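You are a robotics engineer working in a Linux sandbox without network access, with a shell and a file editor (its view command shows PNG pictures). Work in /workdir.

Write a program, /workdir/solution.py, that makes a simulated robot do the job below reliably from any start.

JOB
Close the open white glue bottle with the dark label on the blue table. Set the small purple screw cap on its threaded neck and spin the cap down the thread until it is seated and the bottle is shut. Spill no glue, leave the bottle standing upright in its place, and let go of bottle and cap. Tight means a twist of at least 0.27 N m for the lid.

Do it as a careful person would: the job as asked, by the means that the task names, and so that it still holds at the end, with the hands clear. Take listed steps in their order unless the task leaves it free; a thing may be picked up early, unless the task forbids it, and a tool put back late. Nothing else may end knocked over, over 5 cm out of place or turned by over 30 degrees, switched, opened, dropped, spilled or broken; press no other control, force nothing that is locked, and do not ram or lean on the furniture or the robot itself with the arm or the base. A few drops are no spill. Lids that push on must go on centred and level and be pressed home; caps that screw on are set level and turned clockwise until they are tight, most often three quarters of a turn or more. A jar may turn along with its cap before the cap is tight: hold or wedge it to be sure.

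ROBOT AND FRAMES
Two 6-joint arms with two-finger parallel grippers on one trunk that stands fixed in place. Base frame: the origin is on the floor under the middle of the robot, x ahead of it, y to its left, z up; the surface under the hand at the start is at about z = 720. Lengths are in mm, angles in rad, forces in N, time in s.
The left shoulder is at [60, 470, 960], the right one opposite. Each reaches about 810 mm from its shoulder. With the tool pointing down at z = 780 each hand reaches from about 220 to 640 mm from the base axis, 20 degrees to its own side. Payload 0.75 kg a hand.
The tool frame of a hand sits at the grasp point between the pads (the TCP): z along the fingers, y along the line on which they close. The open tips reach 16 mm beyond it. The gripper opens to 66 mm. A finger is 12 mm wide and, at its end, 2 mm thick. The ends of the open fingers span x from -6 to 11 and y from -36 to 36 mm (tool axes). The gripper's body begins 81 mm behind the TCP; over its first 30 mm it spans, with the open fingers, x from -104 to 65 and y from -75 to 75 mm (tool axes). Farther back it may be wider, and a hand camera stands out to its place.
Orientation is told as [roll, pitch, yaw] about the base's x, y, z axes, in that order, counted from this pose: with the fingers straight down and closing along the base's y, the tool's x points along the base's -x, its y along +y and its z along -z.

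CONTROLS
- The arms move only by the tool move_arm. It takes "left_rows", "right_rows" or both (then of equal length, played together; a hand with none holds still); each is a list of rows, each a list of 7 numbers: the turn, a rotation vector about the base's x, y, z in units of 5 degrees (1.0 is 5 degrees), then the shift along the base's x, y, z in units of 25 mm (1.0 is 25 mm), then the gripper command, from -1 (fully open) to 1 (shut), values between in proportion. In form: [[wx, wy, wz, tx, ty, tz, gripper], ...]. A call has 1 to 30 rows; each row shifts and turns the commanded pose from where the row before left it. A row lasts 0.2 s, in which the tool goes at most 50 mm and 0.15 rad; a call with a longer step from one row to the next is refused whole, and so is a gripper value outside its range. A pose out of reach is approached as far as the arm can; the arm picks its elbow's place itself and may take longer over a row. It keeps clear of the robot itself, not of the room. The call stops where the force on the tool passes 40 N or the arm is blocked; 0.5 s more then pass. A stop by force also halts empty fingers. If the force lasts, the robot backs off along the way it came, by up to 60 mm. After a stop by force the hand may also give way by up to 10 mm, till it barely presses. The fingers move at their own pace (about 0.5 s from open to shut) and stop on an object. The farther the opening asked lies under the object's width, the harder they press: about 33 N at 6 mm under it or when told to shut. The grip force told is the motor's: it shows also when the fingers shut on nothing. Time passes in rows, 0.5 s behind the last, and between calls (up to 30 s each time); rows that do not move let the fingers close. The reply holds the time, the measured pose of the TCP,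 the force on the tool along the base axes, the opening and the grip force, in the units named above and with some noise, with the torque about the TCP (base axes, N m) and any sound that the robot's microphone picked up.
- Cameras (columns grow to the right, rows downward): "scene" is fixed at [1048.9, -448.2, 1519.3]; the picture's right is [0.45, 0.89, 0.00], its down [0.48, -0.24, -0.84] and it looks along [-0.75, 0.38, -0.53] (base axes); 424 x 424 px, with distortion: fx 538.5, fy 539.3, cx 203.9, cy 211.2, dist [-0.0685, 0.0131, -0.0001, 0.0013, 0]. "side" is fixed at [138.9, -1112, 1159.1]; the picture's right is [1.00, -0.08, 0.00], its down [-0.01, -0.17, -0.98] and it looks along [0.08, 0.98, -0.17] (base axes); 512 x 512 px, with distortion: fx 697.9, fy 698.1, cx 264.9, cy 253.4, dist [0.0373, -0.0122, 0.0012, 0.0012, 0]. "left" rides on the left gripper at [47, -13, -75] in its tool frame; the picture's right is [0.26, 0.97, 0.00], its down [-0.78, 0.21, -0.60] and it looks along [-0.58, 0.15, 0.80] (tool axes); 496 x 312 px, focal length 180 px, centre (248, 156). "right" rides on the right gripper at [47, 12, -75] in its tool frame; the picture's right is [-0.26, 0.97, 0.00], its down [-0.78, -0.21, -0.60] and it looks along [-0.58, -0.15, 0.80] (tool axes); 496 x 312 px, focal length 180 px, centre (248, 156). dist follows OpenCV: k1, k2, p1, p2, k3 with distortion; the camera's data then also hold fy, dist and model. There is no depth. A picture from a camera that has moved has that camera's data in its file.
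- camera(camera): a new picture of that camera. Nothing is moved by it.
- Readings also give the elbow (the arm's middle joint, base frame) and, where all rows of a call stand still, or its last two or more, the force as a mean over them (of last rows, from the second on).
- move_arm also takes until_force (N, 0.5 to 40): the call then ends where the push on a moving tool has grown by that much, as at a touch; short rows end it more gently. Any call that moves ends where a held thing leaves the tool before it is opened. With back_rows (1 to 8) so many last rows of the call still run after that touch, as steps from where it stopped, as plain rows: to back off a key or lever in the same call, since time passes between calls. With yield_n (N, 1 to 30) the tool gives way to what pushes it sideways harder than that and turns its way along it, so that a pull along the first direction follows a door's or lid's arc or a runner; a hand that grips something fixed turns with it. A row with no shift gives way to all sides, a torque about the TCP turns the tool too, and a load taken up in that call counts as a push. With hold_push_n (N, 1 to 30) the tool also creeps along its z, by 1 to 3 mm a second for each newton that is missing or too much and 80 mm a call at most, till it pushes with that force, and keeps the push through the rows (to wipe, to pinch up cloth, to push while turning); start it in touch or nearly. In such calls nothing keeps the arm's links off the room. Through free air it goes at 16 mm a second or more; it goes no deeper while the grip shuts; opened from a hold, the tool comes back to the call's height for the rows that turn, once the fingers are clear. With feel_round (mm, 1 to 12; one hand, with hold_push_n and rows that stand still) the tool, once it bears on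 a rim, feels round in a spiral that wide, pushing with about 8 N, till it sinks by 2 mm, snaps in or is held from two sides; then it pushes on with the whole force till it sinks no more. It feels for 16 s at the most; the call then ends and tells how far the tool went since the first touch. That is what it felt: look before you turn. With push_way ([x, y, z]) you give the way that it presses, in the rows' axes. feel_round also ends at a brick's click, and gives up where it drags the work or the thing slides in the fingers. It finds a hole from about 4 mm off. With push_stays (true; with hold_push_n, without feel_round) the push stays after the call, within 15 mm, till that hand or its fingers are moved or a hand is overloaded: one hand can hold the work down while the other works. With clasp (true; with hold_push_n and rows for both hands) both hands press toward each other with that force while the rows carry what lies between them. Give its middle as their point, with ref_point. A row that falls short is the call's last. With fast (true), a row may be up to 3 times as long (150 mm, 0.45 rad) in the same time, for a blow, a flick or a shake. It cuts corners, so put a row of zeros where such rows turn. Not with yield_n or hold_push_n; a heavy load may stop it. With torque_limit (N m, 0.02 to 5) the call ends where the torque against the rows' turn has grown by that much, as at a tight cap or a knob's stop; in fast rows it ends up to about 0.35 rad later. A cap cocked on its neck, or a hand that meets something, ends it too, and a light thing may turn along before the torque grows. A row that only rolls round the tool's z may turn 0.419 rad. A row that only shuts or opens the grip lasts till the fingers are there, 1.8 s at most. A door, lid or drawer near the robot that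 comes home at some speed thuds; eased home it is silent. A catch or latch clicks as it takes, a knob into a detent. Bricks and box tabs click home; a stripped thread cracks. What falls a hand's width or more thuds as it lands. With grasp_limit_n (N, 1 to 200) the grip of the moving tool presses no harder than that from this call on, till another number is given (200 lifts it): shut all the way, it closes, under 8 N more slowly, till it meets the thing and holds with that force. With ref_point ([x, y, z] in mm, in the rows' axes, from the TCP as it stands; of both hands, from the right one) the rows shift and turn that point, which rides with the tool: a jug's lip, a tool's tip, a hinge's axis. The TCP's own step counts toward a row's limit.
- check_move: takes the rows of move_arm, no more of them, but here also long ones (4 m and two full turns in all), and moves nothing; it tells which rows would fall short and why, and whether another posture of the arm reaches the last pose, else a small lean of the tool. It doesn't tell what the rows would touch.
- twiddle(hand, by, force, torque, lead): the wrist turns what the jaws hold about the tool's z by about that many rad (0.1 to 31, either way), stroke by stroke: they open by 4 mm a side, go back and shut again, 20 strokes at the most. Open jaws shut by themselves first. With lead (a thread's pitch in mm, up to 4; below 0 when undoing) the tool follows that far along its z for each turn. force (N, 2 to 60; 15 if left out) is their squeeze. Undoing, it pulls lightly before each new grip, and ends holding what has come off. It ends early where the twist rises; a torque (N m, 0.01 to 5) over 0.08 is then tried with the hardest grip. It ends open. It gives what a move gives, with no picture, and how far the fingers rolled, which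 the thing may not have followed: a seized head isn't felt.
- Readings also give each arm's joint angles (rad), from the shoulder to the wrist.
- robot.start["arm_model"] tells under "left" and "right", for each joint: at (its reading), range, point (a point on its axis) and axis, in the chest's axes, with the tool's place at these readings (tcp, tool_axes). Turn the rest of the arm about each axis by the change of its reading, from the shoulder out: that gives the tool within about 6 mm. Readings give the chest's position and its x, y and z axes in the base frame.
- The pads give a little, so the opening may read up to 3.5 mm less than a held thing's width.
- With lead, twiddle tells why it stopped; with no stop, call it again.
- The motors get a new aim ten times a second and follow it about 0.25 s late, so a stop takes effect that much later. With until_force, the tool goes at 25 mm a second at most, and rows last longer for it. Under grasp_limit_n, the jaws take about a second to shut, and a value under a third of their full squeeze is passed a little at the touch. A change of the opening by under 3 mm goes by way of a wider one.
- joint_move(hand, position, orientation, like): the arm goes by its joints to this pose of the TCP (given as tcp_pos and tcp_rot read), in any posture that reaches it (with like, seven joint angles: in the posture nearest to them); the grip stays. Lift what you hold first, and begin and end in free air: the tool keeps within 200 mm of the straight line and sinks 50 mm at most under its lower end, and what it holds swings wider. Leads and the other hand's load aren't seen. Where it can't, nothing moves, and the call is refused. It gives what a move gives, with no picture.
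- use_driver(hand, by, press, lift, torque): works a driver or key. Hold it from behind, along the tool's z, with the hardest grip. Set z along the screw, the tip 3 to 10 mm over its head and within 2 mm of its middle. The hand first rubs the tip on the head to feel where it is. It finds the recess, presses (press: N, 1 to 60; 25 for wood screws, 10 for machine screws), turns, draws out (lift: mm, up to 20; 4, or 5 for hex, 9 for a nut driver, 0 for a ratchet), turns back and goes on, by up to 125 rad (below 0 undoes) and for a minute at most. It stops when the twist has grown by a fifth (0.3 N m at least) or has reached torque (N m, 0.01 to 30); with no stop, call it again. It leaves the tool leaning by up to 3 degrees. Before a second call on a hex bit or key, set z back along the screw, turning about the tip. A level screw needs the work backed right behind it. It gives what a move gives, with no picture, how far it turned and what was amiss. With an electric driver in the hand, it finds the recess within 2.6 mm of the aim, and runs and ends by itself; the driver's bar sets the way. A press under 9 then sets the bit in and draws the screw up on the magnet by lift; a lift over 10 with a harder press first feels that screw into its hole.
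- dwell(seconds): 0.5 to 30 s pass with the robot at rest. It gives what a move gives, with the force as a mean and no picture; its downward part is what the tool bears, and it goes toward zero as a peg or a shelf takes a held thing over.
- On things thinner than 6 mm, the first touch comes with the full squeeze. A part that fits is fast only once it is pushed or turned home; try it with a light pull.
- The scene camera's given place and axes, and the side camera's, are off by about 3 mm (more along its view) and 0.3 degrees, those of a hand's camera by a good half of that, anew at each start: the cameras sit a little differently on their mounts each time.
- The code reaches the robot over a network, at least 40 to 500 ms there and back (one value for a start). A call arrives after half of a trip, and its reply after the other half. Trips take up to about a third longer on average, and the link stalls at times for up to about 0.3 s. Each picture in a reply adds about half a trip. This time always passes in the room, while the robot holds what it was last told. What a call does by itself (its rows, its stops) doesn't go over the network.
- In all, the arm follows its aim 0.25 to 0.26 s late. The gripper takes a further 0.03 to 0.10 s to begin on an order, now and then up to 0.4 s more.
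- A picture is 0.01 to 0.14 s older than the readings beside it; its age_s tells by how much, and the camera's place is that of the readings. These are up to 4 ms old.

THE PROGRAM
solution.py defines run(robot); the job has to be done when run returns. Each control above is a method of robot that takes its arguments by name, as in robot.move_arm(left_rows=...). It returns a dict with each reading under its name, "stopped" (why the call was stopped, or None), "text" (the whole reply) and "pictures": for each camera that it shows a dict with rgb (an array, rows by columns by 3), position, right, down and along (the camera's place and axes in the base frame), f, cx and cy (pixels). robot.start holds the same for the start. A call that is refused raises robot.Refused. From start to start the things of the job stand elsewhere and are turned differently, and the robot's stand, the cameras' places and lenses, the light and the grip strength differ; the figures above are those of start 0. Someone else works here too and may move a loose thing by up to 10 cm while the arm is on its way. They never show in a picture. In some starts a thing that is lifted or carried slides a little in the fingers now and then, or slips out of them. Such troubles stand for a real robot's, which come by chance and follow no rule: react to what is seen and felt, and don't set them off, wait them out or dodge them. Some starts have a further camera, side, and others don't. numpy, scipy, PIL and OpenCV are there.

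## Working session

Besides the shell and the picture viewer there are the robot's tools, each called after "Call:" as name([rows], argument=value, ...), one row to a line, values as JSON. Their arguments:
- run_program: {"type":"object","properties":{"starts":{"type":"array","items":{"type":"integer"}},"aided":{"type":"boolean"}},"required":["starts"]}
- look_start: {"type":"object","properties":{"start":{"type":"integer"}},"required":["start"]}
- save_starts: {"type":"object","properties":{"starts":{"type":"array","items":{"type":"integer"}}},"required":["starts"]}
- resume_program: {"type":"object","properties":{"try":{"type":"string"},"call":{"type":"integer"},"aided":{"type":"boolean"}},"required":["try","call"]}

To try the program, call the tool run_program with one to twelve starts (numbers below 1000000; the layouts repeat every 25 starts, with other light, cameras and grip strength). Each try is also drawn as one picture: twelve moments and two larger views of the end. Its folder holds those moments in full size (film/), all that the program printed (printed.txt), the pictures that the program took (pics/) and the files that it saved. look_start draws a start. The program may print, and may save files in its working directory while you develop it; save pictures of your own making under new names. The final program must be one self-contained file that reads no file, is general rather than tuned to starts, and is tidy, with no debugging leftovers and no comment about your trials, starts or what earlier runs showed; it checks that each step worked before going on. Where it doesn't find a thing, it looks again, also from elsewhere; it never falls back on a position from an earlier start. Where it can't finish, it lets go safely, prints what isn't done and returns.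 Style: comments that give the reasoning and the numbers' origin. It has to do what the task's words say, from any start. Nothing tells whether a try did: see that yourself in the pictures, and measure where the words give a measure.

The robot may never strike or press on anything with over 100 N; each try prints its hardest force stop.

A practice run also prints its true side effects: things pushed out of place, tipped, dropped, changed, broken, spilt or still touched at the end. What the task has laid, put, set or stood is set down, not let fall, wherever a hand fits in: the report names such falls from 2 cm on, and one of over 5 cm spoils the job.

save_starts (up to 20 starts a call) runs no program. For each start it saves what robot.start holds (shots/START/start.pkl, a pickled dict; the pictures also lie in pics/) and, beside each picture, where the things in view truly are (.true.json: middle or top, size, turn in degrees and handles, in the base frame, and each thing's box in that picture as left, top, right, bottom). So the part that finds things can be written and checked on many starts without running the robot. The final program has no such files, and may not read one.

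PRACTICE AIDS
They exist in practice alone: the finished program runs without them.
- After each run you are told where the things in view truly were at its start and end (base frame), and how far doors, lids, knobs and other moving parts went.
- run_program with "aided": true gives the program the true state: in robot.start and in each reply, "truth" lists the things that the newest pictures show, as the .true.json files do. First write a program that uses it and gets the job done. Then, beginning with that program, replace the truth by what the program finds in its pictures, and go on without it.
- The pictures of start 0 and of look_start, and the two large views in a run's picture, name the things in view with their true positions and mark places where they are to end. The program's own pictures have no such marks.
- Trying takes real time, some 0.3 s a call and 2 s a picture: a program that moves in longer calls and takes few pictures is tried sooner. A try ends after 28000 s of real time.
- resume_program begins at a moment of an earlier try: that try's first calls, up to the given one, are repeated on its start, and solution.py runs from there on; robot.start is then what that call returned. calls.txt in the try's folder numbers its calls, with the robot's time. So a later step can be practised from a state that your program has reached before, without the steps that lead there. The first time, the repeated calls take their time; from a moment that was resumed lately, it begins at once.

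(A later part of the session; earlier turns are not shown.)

View /workdir/pics/scenes.png

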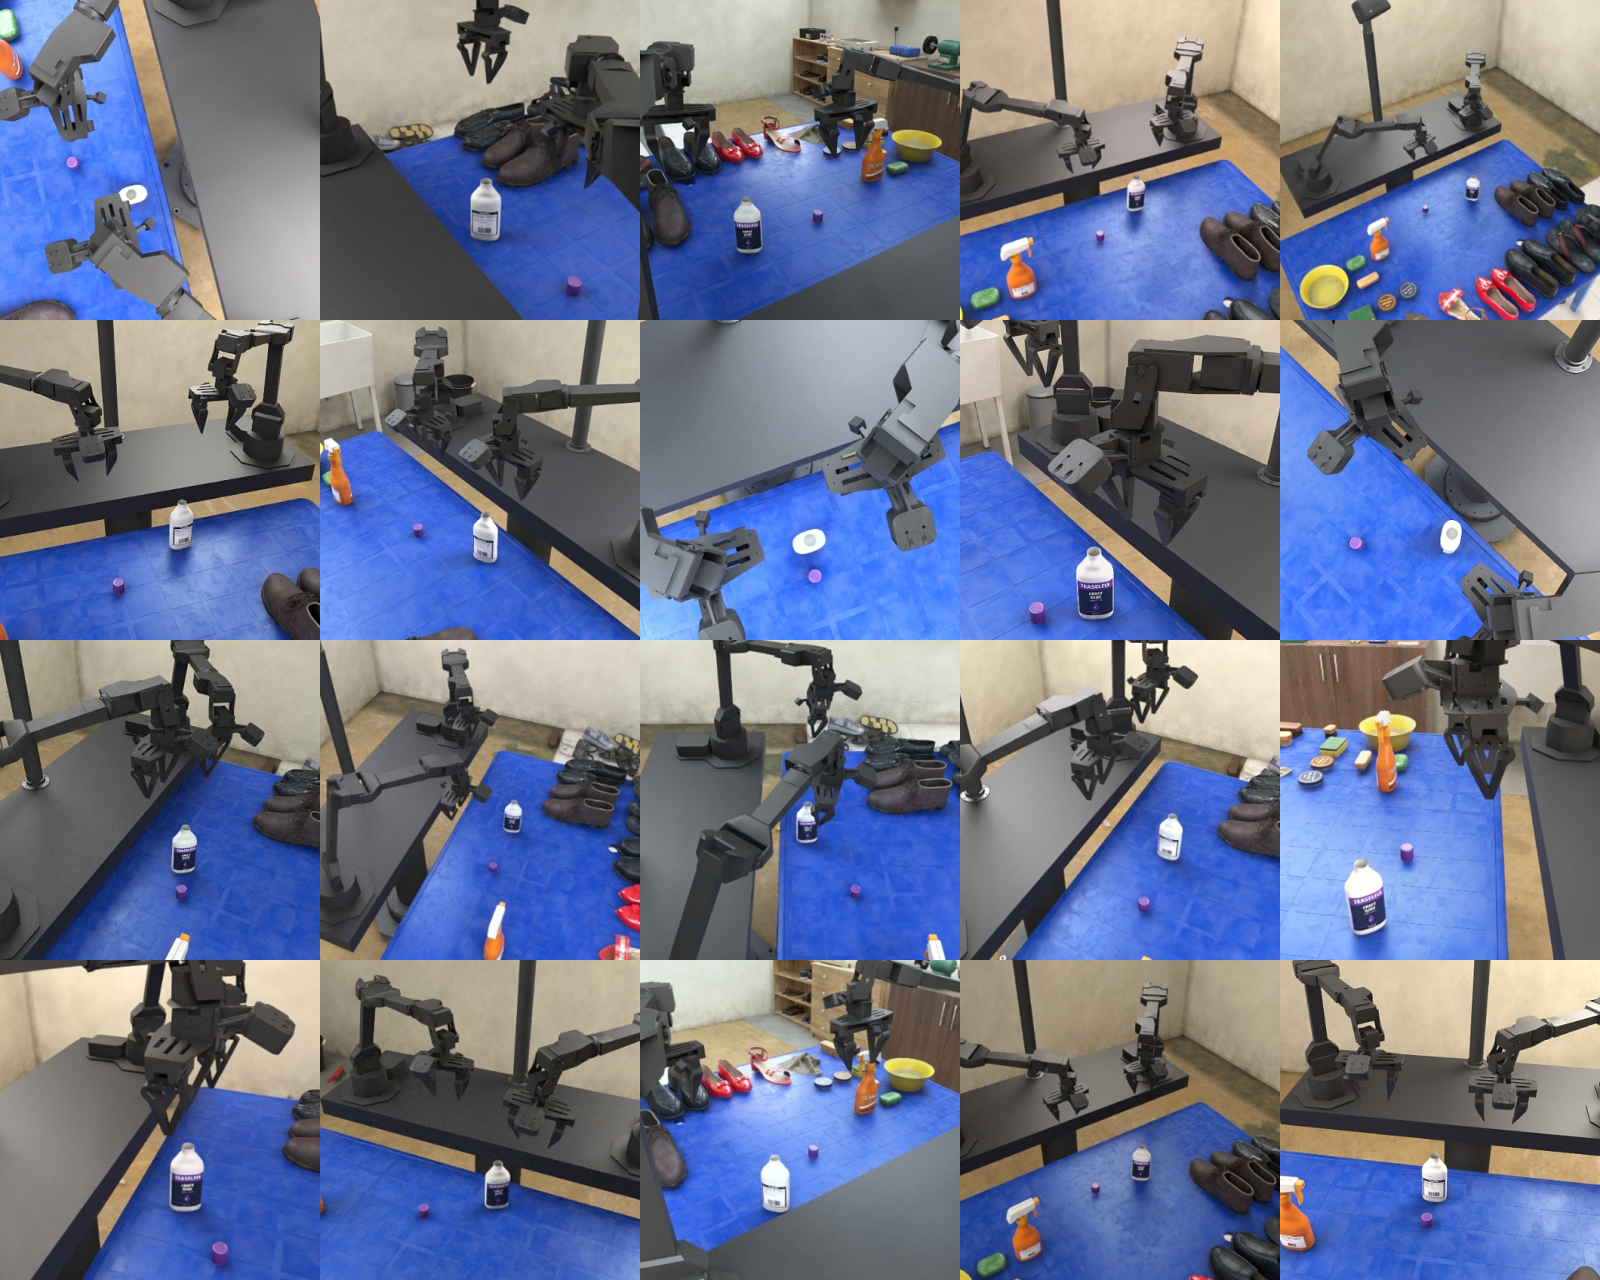

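```bash
cd /workdir; cat > dv.py <<'E'
import pickle, json, numpy as np, glob, os, cv2
def load(i):
    s=pickle.load(open(f'/workdir/shots/{i}/start.pkl','rb'))
    th={}
    for f in glob.glob(f'/workdir/shots/{i}/pics/*.true.json'):
        for t in json.load(open(f))['things']: th[t['name']]=t
    return s,th
def proj(p,X):
    X=np.atleast_2d(np.array(X,float))
    R=np.array([p['right'],p['down'],p['along']],float)
    c=(X-np.array(p['position']))@R.T
    x,y=c[:,0]/c[:,2],c[:,1]/c[:,2]
    if 'dist' in p:
        k1,k2,p1,p2,k3=p['dist']; r=x*x+y*y; g=1+k1*r+k2*r*r+k3*r**3
        x,y=x*g+2*p1*x*y+p2*(r+2*x*x), y*g+p1*(r+2*y*y)+2*p2*x*y
    return np.c_[p['f']*x+p['cx'],p.get('fy',p['f'])*y+p['cy']]
def crop(img,c,h,k):
    M=np.array([[k,0,-(c[0]-h)*k],[0,k,-(c[1]-h)*k]],float)
    return cv2.warpAffine(img,M,(int(2*h*k),int(2*h*k)),flags=cv2.INTER_CUBIC)
def mont(ims,n,path):
    h=max(i.shape[0] for i in ims);w=max(i.shape[1] for i in ims)
    ims=[cv2.copyMakeBorder(i,0,h-i.shape[0],0,w-i.shape[1],cv2.BORDER_CONSTANT) for i in ims]
    while len(ims)%n: ims.append(ims[0]*0)
    cv2.imwrite(path,np.vstack([np.hstack(ims[r:r+n]) for r in range(0,len(ims),n)])[:,:,::-1])
E
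python3 -c "
from dv import *
L=[]
for i in range(35):
    s,th=load(i)
    for c in ('scene','side'):
        p=s['pictures'][c]; b=np.array(th['glue bottle']['centre'])
        d=np.linalg.norm(b-p['position'])
        L.append((p['f']/d,i,c))
L.sort(reverse=True)
ims=[]
for k,i,c in L[:10]:
    s,th=load(i);p=s['pictures'][c]
    u=proj(p,th['glue bottle']['centre'])[0]
    d=np.array(th['glue bottle']['centre'])-p['position']
    print(i,c,k,th['glue bottle']['yaw']-np.degrees(np.arctan2(d[1],d[0])))
    ims.append(crop(p['rgb'],u,100*k,2.5/k)[:,100:400])
mont(ims,5,'pics/a.png')
ims=[]
for i in (0,9,12,22,10,25):
    s,th=load(i)
    for c in ('left','right'):
        p=s['pictures'][c]; im=p['rgb'].copy()
        b=th['glue bottle']['centre'];l=th['lid']['centre']
        for u in proj(p,[[b[0],b[1],893],[b[0],b[1],720],l]):
            cv2.drawMarker(im,(int(u[0]),int(u[1])),(0,255,0),0,8)
        ims.append(im)
mont(ims,4,'pics/b.png')
"
```

```text
26 side 1.0878505383088006 121.76036520130417
8 side 1.0690871728709725 139.23054464576114
21 side 0.9981317795930211 115.51084633611967
28 side 0.9950541450185261 -115.21491283061417
33 side 0.9794510758709836 -83.52935185123195
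16 side 0.9792768641896896 288.0268747154055
13 side 0.9315658799193335 319.37339492399497
25 side 0.8900334483348806 92.5621727870342
11 side 0.8730661895355757 -60.69515636354194
22 side 0.8716349623984124 46.98780940929617
```

View /workdir/pics/a.png

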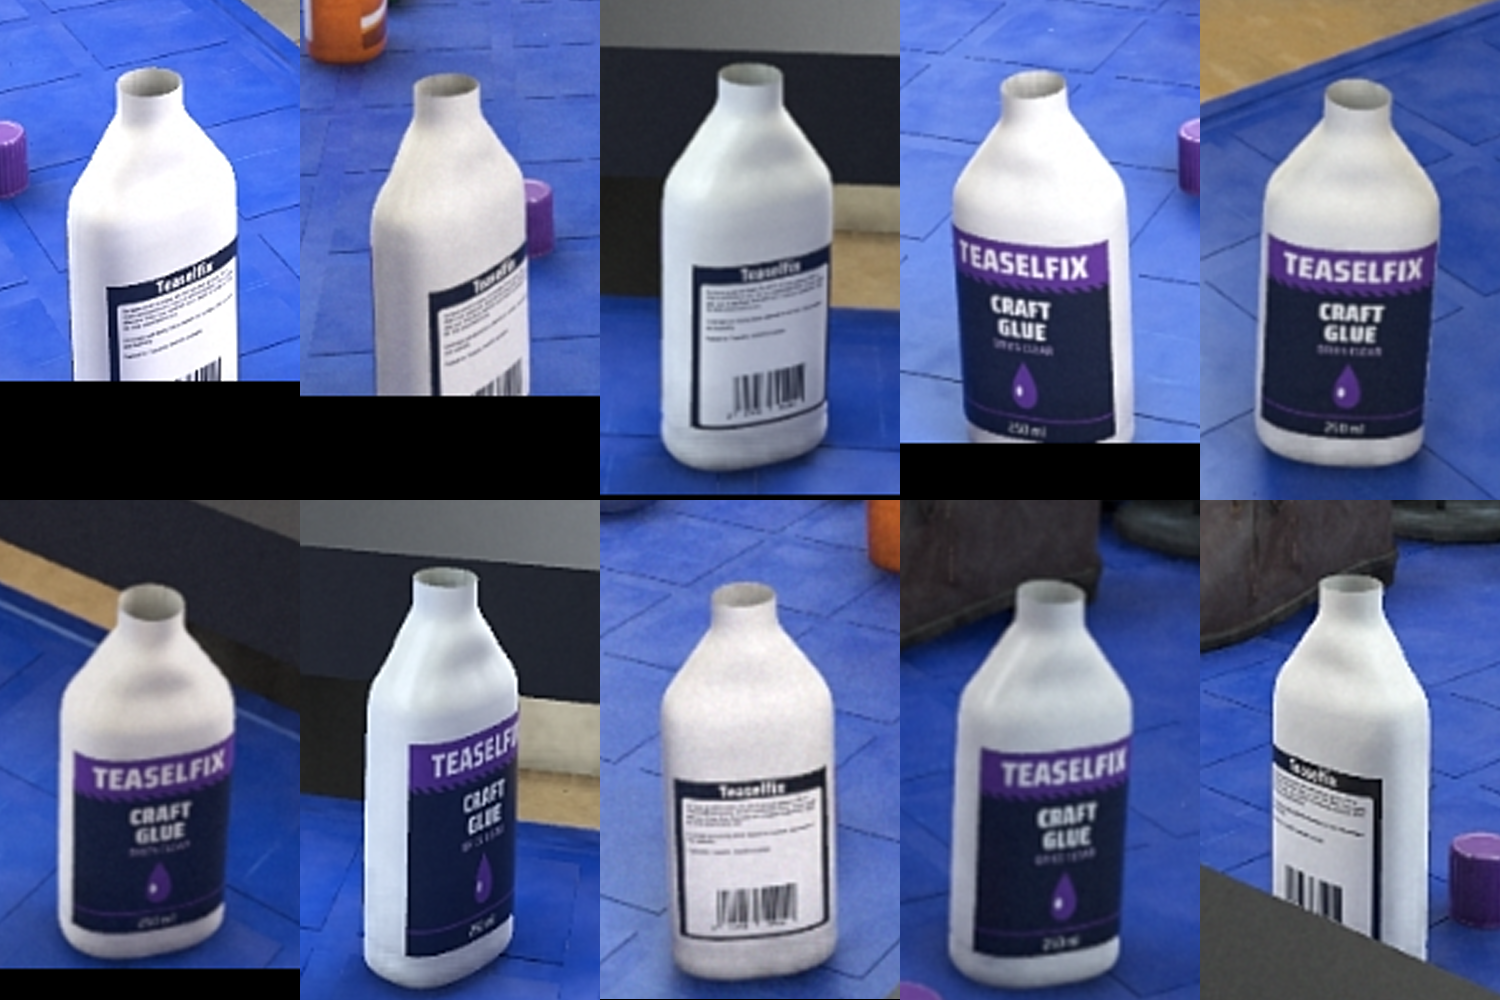

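View /workdir/pics/b.png

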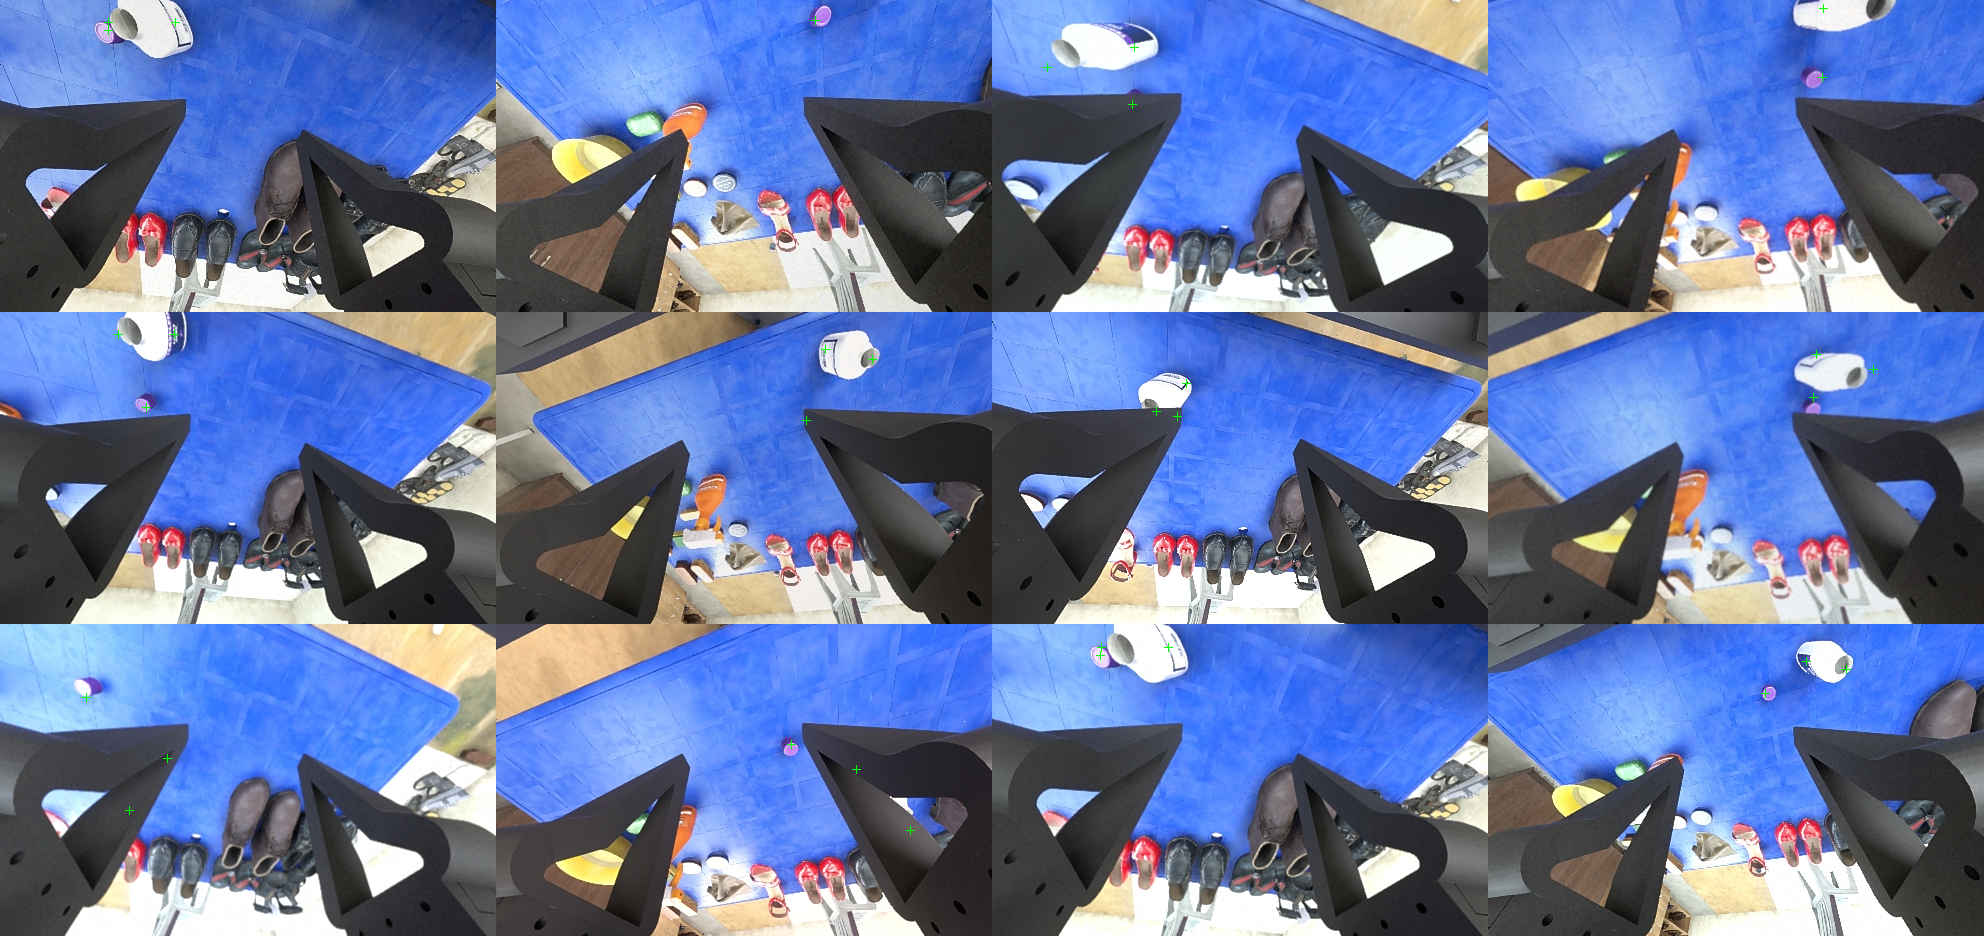

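```bash
cd /workdir; mkdir -p src; cat > solution.py <<'E'
import numpy as np, pickle, os, sys, time
from scipy.spatial.transform import Rotation as Rot
def run(robot):
    print(os.getcwd(), os.path.exists('/workdir/dv.py'), os.cpu_count())
    print([a for a in dir(robot) if not a.startswith('_')])
    log=[robot.start]
    r=robot.move_arm(right_rows=[[0,0,0,0,1,0,-1]]*4); log.append(r)
    print(r['text']); print(r.keys(), r['pictures'].keys())
    r=robot.move_arm(right_rows=[[0,0,0,0,0,0,-1]]*2); log.append(r)
    print(r['right_tcp_pos'],r['right_tcp_rot'],r['t'], r['pictures'].keys())
    r=robot.move_arm(right_rows=[[0,0,0,0,0,0,-1]]*2); log.append(r)
    print(r['right_tcp_pos'],r['right_tcp_rot'],r['t'])
    for d in ([1,0,0],[1,0,0],[1,0,0],[1,0,0],[1,0,0],[-1,0,0],[-1,0,0],[-1,0,0],[-1,0,0],[-1,0,0],[0,0,1],[0,0,1],[0,0,1],[0,0,1],[0,0,-1],[0,0,-1],[0,0,-1],[0,0,-1]):
        r=robot.move_arm(right_rows=[[0,0,0]+[x*2/25 for x in d]+[-1]]); log.append(r)
        print(d,r['right_tcp_pos'],r['right_tcp_rot'],r['right_contact_force'],r['right_joint angles'],r['t'])
    r=robot.camera(camera='right'); print(r['text']); print(r.keys()); log.append(r)
    r=robot.dwell(seconds=0.5); print(r['text']); print(r.keys())
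    r=robot.check_move(right_rows=[[0,0,0,10,10,0,-1]]); print(r)
    r=robot.check_move(right_rows=[[0,0,0,1,0,0,-1]]); print(r)
    pickle.dump(log,open('log.pkl','wb'))
E
```

```text
(no output)
```

Call:
run_program(starts=[0], aided=true)

```text
start 0: the program ran to its end; ended at 23 s after 25 calls; force stops 0; side effects: none; picture: runs/003_start0/film.png
truly, at the start (base frame, mm): glue bottle middle [324.0, -25.0, 806.0], turned 37.0 degrees; cleaner spray trigger middle [470.0, -389.0, 900.0], turned to -0.0 degrees (shut 0.0, open 20.0); cleaner spray middle [470.0, -420.0, 832.0], turned -90.0 degrees; lid middle [360.0, -120.0, 735.0], turned -180.0 degrees; ankle boot middle [588.0, 260.0, 772.0], turned -179.0 degrees; bar of soap middle [460.0, -545.0, 735.0], turned -90.0 degrees
truly, at the end (base frame, mm): glue bottle middle [324.0, -25.0, 806.0], turned 37.0 degrees; cleaner spray trigger middle [470.0, -389.0, 900.0], turned to -0.0 degrees (shut 0.0, open 20.0); lid middle [360.0, -120.0, 735.0], turned -180.0 degrees; cleaner spray middle [470.0, -420.0, 832.0], turned -90.0 degrees; ankle boot middle [588.0, 260.0, 772.0], turned -179.0 degrees
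truly, parts that move: cleaner spray trigger turns from 0 (shut) to 20 (open) degrees: -0 at the start, -0 to -0 on the way, -0 at the end
, [0.0, 1.0, 0.0], [0.0, 0.0, 1.0]]
dict_keys(['stopped', 'text', 't', 'left_tcp_pos', 'left_tcp_rot', 'left_contact_force', 'left_mean force', 'left_torque', 'left_gripper_width', 'left_finger_force', 'left_joint angles', 'left_elbow', 'right_tcp_pos', 'right_tcp_rot', 'right_contact_force', 'right_mean force', 'right_torque', 'right_gripper_width', 'right_finger_force', 'right_joint angles', 'right_elbow', 'chest position', 'chest axes', 'truth', 'pictures'])
{'stopped': None, 'text': 'right hand would fall short: row 1 (row 1: the arm is stretched; short by 282.0 mm and 0.0 rad; no clear posture reaches the last pose from here)', 'right hand would fall short': 'row 1 (row 1: the arm is stretched; short by 282.0 mm and 0.0 rad; no clear posture reaches the last pose from here)', 'truth': [{'name': 'glue bottle', 'centre': [324.0, -25.0, 806.0], 'size': [66.0, 42.0, 173.0], 'yaw': 37.0, 'tilt': 0, 'foot_top_z': [720.0, 893.0]}, {'name': 'cleaner spray trigger', 'centre': [470.0, -389.0, 900.0], 'handles': [[470.0, -383.0, 895.0]], 'moves': 'turns', 'axis': [-1.0, 0.0, 0.0], 'pivot': [470.0, -394.0, 923.0], 'now': -0.0, 'shut_open': [0.0, 20.0]}, {'name': 'lid', 'centre': [360.0, -120.0, 735.0], 'size': [30.0, 30.0, 30.0], 'yaw': -180.0, 'tilt': 0, 'foot_top_z': [720.0, 750.0]}, {'name': 'cleaner spray', 'centre': [470.0, -420.0, 832.0], 'size': [99.0, 52.0, 225.0], 'yaw': -90.0, 'tilt': 0, 'foot_top_z': [720.0, 945.0]}, {'name': 'ankle boot', 'centre': [588.0, 260.0, 772.0], 'size': [285.0, 100.0, 103.0], 'yaw': -179.0, 'tilt': 0, 'foot_top_z': [720.0, 823.0]}], 'pictures': {}}
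{'stopped': None, 'text': 'every row is in reach', 'every row is in reach': '', 'truth': [{'name': 'glue bottle', 'centre': [324.0, -25.0, 806.0], 'size': [66.0, 42.0, 173.0], 'yaw': 37.0, 'tilt': 0, 'foot_top_z': [720.0, 893.0]}, {'name': 'cleaner spray trigger', 'centre': [470.0, -389.0, 900.0], 'handles': [[470.0, -383.0, 895.0]], 'moves': 'turns', 'axis': [-1.0, 0.0, 0.0], 'pivot': [470.0, -394.0, 923.0], 'now': -0.0, 'shut_open': [0.0, 20.0]}, {'name': 'lid', 'centre': [360.0, -120.0, 735.0], 'size': [30.0, 30.0, 30.0], 'yaw': -180.0, 'tilt': 0, 'foot_top_z': [720.0, 750.0]}, {'name': 'cleaner spray', 'centre': [470.0, -420.0, 832.0], 'size': [99.0, 52.0, 225.0], 'yaw': -90.0, 'tilt': 0, 'foot_top_z': [720.0, 945.0]}, {'name': 'ankle boot', 'centre': [588.0, 260.0, 772.0], 'size': [285.0, 100.0, 103.0], 'yaw': -179.0, 'tilt': 0, 'foot_top_z': [720.0, 823.0]}], 'pictures': {}}
```

```bash
cd /workdir; ls runs/003_start0 runs/003_start0/pics runs/003_start0/film; cut -c1-300 runs/003_start0/printed.txt | head -80; cat runs/003_start0/calls.txt | cut -c1-150 | head
```

```text
runs/003_start0:
calls.txt
film
film.png
log.pkl
pics
printed.txt
solution.py

runs/003_start0/film:
00_0s.png
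01_0s.png
02_6s.png
03_6s.png
04_11s.png
05_11s.png
06_17s.png
07_17s.png
08_23s.png
09_23s.png
10_23s.png
11_23s.png

runs/003_start0/pics:
000_left.json
000_left.png
000_right.json
000_right.png
000_scene.json
000_scene.png
000_side.json
000_side.png
025_right.json
025_right.png
/workdir/runs/003_start0 True 2
['Refused', 'start']
t: 1.5
left_tcp_pos: [341.2, 95.6, 999.3]
left_tcp_rot: [0.011, 0.007, -0.002]
left_contact_force: [-5.1, 7.6, -4.7]
left_torque: [-0.33, -0.19, 0.02]
left_gripper_width: 66.1
left_finger_force: 0.2
left_joint angles: [0.927, 0.398, 0.0, 1.222, 0.0, 1.536, 0.925]
left_elbow: [163.1, 332.9, 1213.0]
right_tcp_pos: [378.7, -159.7, 1069.6]
right_tcp_rot: [-0.004, 0.004, 0.002]
right_contact_force: [-13.3, -12.8, -9.2]
right_torque: [0.2, -0.26, 0.05]
right_gripper_width: 66.1
right_finger_force: 0.1
right_joint angles: [0.773, 0.312, 0.0, 1.117, 0.0, 1.717, 0.77]
right_elbow: [166.9, -366.0, 1227.1]
right joints allow a turn about the tool's z of: [2.269, -3.84]
chest position: [0.0, -0.1, 960.0]
chest axes: [[1.0, 0.0, 0.0], [0.0, 1.0, 0.0], [0.0, 0.0, 1.0]]
dict_keys(['stopped', 'text', 't', 'left_tcp_pos', 'left_tcp_rot', 'left_contact_force', 'left_torque', 'left_gripper_width', 'left_finger_force', 'left_joint angles', 'left_elbow', 'right_tcp_pos', 'right_tcp_rot', 'right_contact_force', 'right_torque', 'right_gripper_width', 'right_finger_force', 
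[379.2, -158.7, 1069.9] [-0.004, 0.004, 0.002] 2.6 dict_keys([])
[379.3, -158.5, 1070.1] [-0.004, 0.004, 0.002] 3.8
[1, 0, 0] [380.0, -157.9, 1069.7] [-0.004, 0.004, 0.002] [-13.5, -13.8, -9.4] [0.773, 0.321, 0.0, 1.103, 0.0, 1.723, 0.77] 4.8
[1, 0, 0] [381.6, -156.5, 1070.3] [-0.004, 0.004, 0.002] [-13.9, -13.8, -10.7] [0.773, 0.33, 0.0, 1.089, 0.0, 1.728, 0.77] 5.7
[1, 0, 0] [383.0, -157.3, 1069.4] [-0.005, 0.004, 0.0] [-14.4, -13.4, -9.9] [0.77, 0.333, 0.0, 1.087, 0.0, 1.728, 0.768] 6.7
[1, 0, 0] [385.2, -156.6, 1069.6] [-0.004, 0.004, 0.0] [-14.6, -13.1, -11.2] [0.766, 0.34, 0.0, 1.075, 0.0, 1.733, 0.766] 7.6
[1, 0, 0] [387.1, -156.9, 1069.9] [-0.004, 0.004, 0.002] [-15.2, -12.4, -9.7] [0.763, 0.346, 0.0, 1.066, 0.0, 1.737, 0.761] 8.6
[-1, 0, 0] [387.4, -156.9, 1069.9] [-0.004, 0.004, 0.0] [-1.8, -1.2, 1.9] [0.763, 0.347, 0.0, 1.065, 0.0, 1.737, 0.761] 9.6
[-1, 0, 0] [386.8, -156.6, 1069.4] [-0.005, 0.005, 0.002] [6.4, 5.9, 7.3] [0.764, 0.347, 0.0, 1.066, 0.0, 1.737, 0.761] 10.5
[-1, 0, 0] [385.0, -156.5, 1065.4] [-0.012, 0.012, 0.002] [9.2, 8.7, 8.2] [0.768, 0.347, 0.0, 1.079, 0.0, 1.733, 0.764] 11.5
[-1, 0, 0] [383.7, -156.4, 1063.4] [-0.016, 0.016, 0.002] [12.1, 11.0, 7.8] [0.77, 0.347, 0.0, 1.087, 0.0, 1.731, 0.768] 12.4
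[-1, 0, 0] [381.8, -155.2, 1061.4] [-0.019, 0.019, 0.002] [13.8, 13.3, 7.6] [0.775, 0.347, 0.0, 1.093, 0.0, 1.728, 0.773] 13.4
[0, 0, 1] [381.5, -155.2, 1061.2] [-0.019, 0.019, 0.002] [5.5, 5.7, 0.2] [0.775, 0.347, 0.0, 1.094, 0.0, 1.728, 0.773] 14.4
[0, 0, 1] [380.5, -155.8, 1061.6] [-0.023, 0.023, 0.002] [-2.7, -3.9, -9.5] [0.775, 0.346, 0.0, 1.094, 0.0, 1.735, 0.773] 15.3
[0, 0, 1] [380.7, -155.8, 1064.9] [-0.021, 0.019, 0.002] [-4.6, -5.1, -9.0] [0.775, 0.346, 0.0, 1.082, 0.0, 1.742, 0.773] 16.3
[0, 0, 1] [380.2, -155.9, 1067.8] [-0.019, 0.019, 0.002] [-5.9, -5.3, -9.3] [0.777, 0.346, 0.0, 1.073, 0.0, 1.751, 0.773] 17.2
[0, 0, -1] [380.3, -155.8, 1068.3] [-0.019, 0.017, 0.002] [9.5, 8.7, 6.1] [0.777, 0.346, 0.0, 1.072, 0.0, 1.751, 0.773] 18.2
[0, 0, -1] [380.9, -155.1, 1067.4] [-0.016, 0.016, 0.002] [11.8, 11.1, 8.9] [0.777, 0.346, 0.0, 1.075, 0.0, 1.744, 0.773] 19.2
[0, 0, -1] [381.1, -155.0, 1065.2] [-0.018, 0.016, 0.002] [12.5, 11.4, 7.9] [0.777, 0.346, 0.0, 1.082, 0.0, 1.738, 0.773] 20.1
[0, 0, -1] [381.0, -155.0, 1062.7] [-0.018, 0.018, 0.002] [11.9, 11.9, 7.9] [0.777, 0.346, 0.0, 1.091, 0.0, 1.731, 0.773] 21.1
taken
dict_keys(['stopped', 'text', 'taken', 'truth', 'pictures'])
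t: 22.7
left_tcp_pos: [342.1, 95.1, 1000.0]
left_tcp_rot: [0.011, 0.007, -0.002]
left_contact_force: [-0.7, 0.7, -0.3]
left_mean force: [-1.17, 1.32, -0.59]
left_torque: [-0.05, -0.05, 0.01]
left_gripper_width: 66.1
left_finger_force: 0.1
left_joint angles: [0.927, 0.4, 0.0, 1.216, 0.0, 1.538, 0.923]
left_elbow: [163.1, 332.9, 1213.0]
right_tcp_pos: [380.8, -155.1, 1062.2]
right_tcp_rot: [-0.018, 0.018, 0.002]
right_contact_force: [11.2, 10.5, 8.3]
right_mean force: [11.79, 11.28, 7.59]
right_torque: [-0.29, 0.27, 0.0]
right_gripper_width: 66.1
right_finger_force: 0.1
right_joint angles: [0.777, 0.344, 0.0, 1.094, 0.0, 1.728, 0.773]
right_elbow: [172.0, -359.9, 1221.9]
chest position: [0.0, -0.1, 960.0]
chest axes: [[1.0, 0.0, 0.0], [0.0, 1.0, 0.0], [0.0, 0.0, 1.0]]
dict_keys(['stopped', 'text', 't', 'left_tcp_pos', 'left_tcp_rot', 'left_contact_force', 'left_mean force', 'left_torque', 'left_gripper_width', 'left_finger_force', 'left_joint angles', 'left_elbow', 'right_tcp_pos', 'right_tcp_rot', 'right_contact_force', 'right_mean force', 'right_torque', 'right
{'stopped': None, 'text': 'right hand would fall short: row 1 (row 1: the arm is stretched; short by 282.0 mm and 0.0 rad; no clear posture reaches the last pose from here)', 'right hand would fall short': 'row 1 (row 1: the arm is stretched; short by 282.0 mm and 0.0 rad; no clear posture reaches t
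{'stopped': None, 'text': 'every row is in reach', 'every row is in reach': '', 'truth': [{'name': 'glue bottle', 'centre': [324.0, -25.0, 806.0], 'size': [66.0, 42.0, 173.0], 'yaw': 37.0, 'tilt': 0, 'foot_top_z': [720.0, 893.0]}, {'name': 'cleaner spray trigger', 'centre': [470.0, -389.0, 900.0], '
1 1.5 s move_arm
2 2.6 s move_arm
3 3.8 s move_arm
4 4.8 s move_arm
5 5.7 s move_arm
6 6.7 s move_arm
7 7.6 s move_arm
8 8.6 s move_arm
9 9.6 s move_arm
10 10.5 s move_arm
```

```bash
cd /workdir; cat > src/lib0.py <<'E'
import numpy as np, pickle, os, sys, time
from scipy.spatial.transform import Rotation as Rot
DOWN=np.diag([-1.,1,-1])
def rv(v): return Rot.from_rotvec(v).as_matrix()
def lg(R): return Rot.from_matrix(R).as_rotvec()
def rpy2R(r): return Rot.from_euler('xyz',r).as_matrix()@DOWN
def R2rpy(R): return Rot.from_matrix(R@DOWN).as_euler('xyz')
def Rz(a): return rv([0,0,a])
class Logged:
    def __init__(s,robot):
        s._r=robot; s.start=robot.start; s.Refused=robot.Refused; s.log=[('start',{},robot.start)]
    def __getattr__(s,n):
        def f(**k):
            r=getattr(s._r,n)(**k); s.log.append((n,k,r)); return r
        return f
    def save(s): pickle.dump(s.log,open('log.pkl','wb'))
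class Kin:
    J=[0,1,3,4,5,6]
    def __init__(s,start,side):
        m=start['arm_model'][side]; C=np.array(start['chest axes']).T; c=np.array(start['chest position'])
        s.at=np.array(m['at'])[s.J]; s.range=np.array(m['range'])[s.J]
        s.pt=np.array(m['point'])[s.J]@C.T+c; s.ax=np.array(m['axis'])[s.J]@C.T
        s.ax/=np.linalg.norm(s.ax,axis=1)[:,None]
        s.p0=C@m['tcp']+c; s.R0=Rot.from_matrix(C@np.array(m['tool_axes']).T).as_matrix()
    def fk(s,q,full=False):
        R=np.eye(3);t=np.zeros(3);P=[];A=[]
        Rs=Rot.from_rotvec(s.ax*(q-s.at)[:,None]).as_matrix()
        for i in range(6):
            P.append(R@s.pt[i]+t);A.append(R@s.ax[i])
            t=t+R@(s.pt[i]-Rs[i]@s.pt[i]);R=R@Rs[i]
        p=R@s.p0+t
        if full: return p,R@s.R0,np.array(P),np.array(A)
        return p,R@s.R0
    def jac(s,q):
        p,R,P,A=s.fk(q,True)
        return np.vstack([np.cross(A,p-P).T,A.T])
    def ik(s,p,R,q,n=30):
        q=np.array(q,float)
        W=np.array([1,1,1,200,200,200.])
        for _ in range(n):
            p1,R1=s.fk(q); e=np.r_[p-p1,lg(R@R1.T)]*W
            if np.linalg.norm(e)<1e-3:break
            J=s.jac(q)*W[:,None]
            d=np.linalg.solve(J.T@J+1*np.eye(6),J.T@e)
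            q+=d*min(1,0.4/np.abs(d).max())
        return q,np.linalg.norm(e)
class Bot:
    def __init__(s,robot,start=None):
        s.r=robot; s.last=robot.start
        s.kin={h:Kin(start or robot.start,h) for h in('left','right')}
        s.cmd={h:s.pose(h) for h in s.kin}; s.grip={h:-1 for h in s.kin}
    def pose(s,h): return np.array(s.last[h+'_tcp_pos']),rpy2R(s.last[h+'_tcp_rot'])
    def q(s,h): return np.array(s.last[h+'_joint angles'])[Kin.J]
    def call(s,n,**k):
        r=getattr(s.r,n)(**k)
        if 't' in r: s.last=r
        if r['stopped']: print('STOPPED',n,r['stopped'])
        return r
    def rows(s,h,dp,w,step=30,turn=0.12,n=1):
        n=max(n,int(np.ceil(max(np.linalg.norm(dp)/step,np.linalg.norm(w)/turn))))
        return [[float(x) for x in list(np.array(w)/n/np.radians(5))+list(np.array(dp)/n/25)+[s.grip[h]]]]*n
    def goto(s,h,p,R=None,hold=1,step=30,turn=0.12,**k):
        p0,R0=s.cmd[h]; R=R0 if R is None else R
        rows=s.rows(h,np.array(p)-p0,lg(R@R0.T),step,turn)+[[0]*6+[s.grip[h]]]*hold
        for i in range(0,len(rows),30):
            r=s.call('move_arm',**{h+'_rows':rows[i:i+30]},**k)
        s.cmd[h]=(np.array(p,float),R)
        if r['stopped']: s.cmd[h]=s.pose(h)
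        return r
    def rel(s,h,dp,w=(0,0,0),**k):
        p,R=s.cmd[h]; return s.goto(h,p+dp,rv(w)@R,**k)
    def setgrip(s,h,g,n=3,**k):
        s.grip[h]=g; return s.call('move_arm',**{h+'_rows':[[0]*6+[g]]*n},**k)
    def cam(s,c):
        r=s.call('camera',camera=c); s.seen=r; return r['pictures'][c]
    def truth(s,name,r=None):
        for t in (r or s.last).get('truth',[]):
            if t['name']==name: return t
    def show(s,h,tag=''):
        l=s.last
        print(tag,'t',l['t'],l[h+'_tcp_pos'],l[h+'_tcp_rot'],'F',l[h+'_contact_force'],l[h+'_torque'],'w',l[h+'_gripper_width'],l[h+'_finger_force'],[(t['centre'],t['yaw'],t['tilt']) for t in (s.truth('lid'),s.truth('glue bottle')) if t])
E
cat > solution.py <<'E'
import sys; sys.path.insert(0,'/workdir/src')
from lib0 import *
def run(robot):
    robot=Logged(robot)
    try: main(robot)
    finally: robot.save()
def main(robot):
    b=Bot(robot)
    rng=np.random.default_rng(0)
    b.goto('left',[330,380,1100],DOWN)
    for h,sg in (('right',-1),('left',1)):
        for (x,y,z,yaw,pit,rol) in [(330,200,1080,0,0,0),(330,100,1080,0,0,0),(330,10,1080,0,0,0),(420,100,1080,0,0,0),(420,100,1000,0,0,0),(330,100,1000,0,0,0),(330,100,1080,0,0,0),(330,100,1080,45,0,0),(330,100,1080,90,0,0),(330,100,1080,150,0,0),(330,100,1080,90,0,0),(330,100,1080,45,0,0),(330,100,1080,45,20,0),(400,60,1020,45,-25,0),(400,60,1020,45,0,25),(400,60,1020,45,0,-25)]:
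            R=Rz(np.radians(-sg*yaw))@rv([0,np.radians(pit),0])@rv([np.radians(rol),0,0])@DOWN
            b.goto(h,[x,sg*y,z],R,hold=2); b.show(h); b.cam(h)
        b.goto(h,[330,sg*380,1130],DOWN)
    b.cam('scene');b.cam('side')
E
```

```text
(no output)
```

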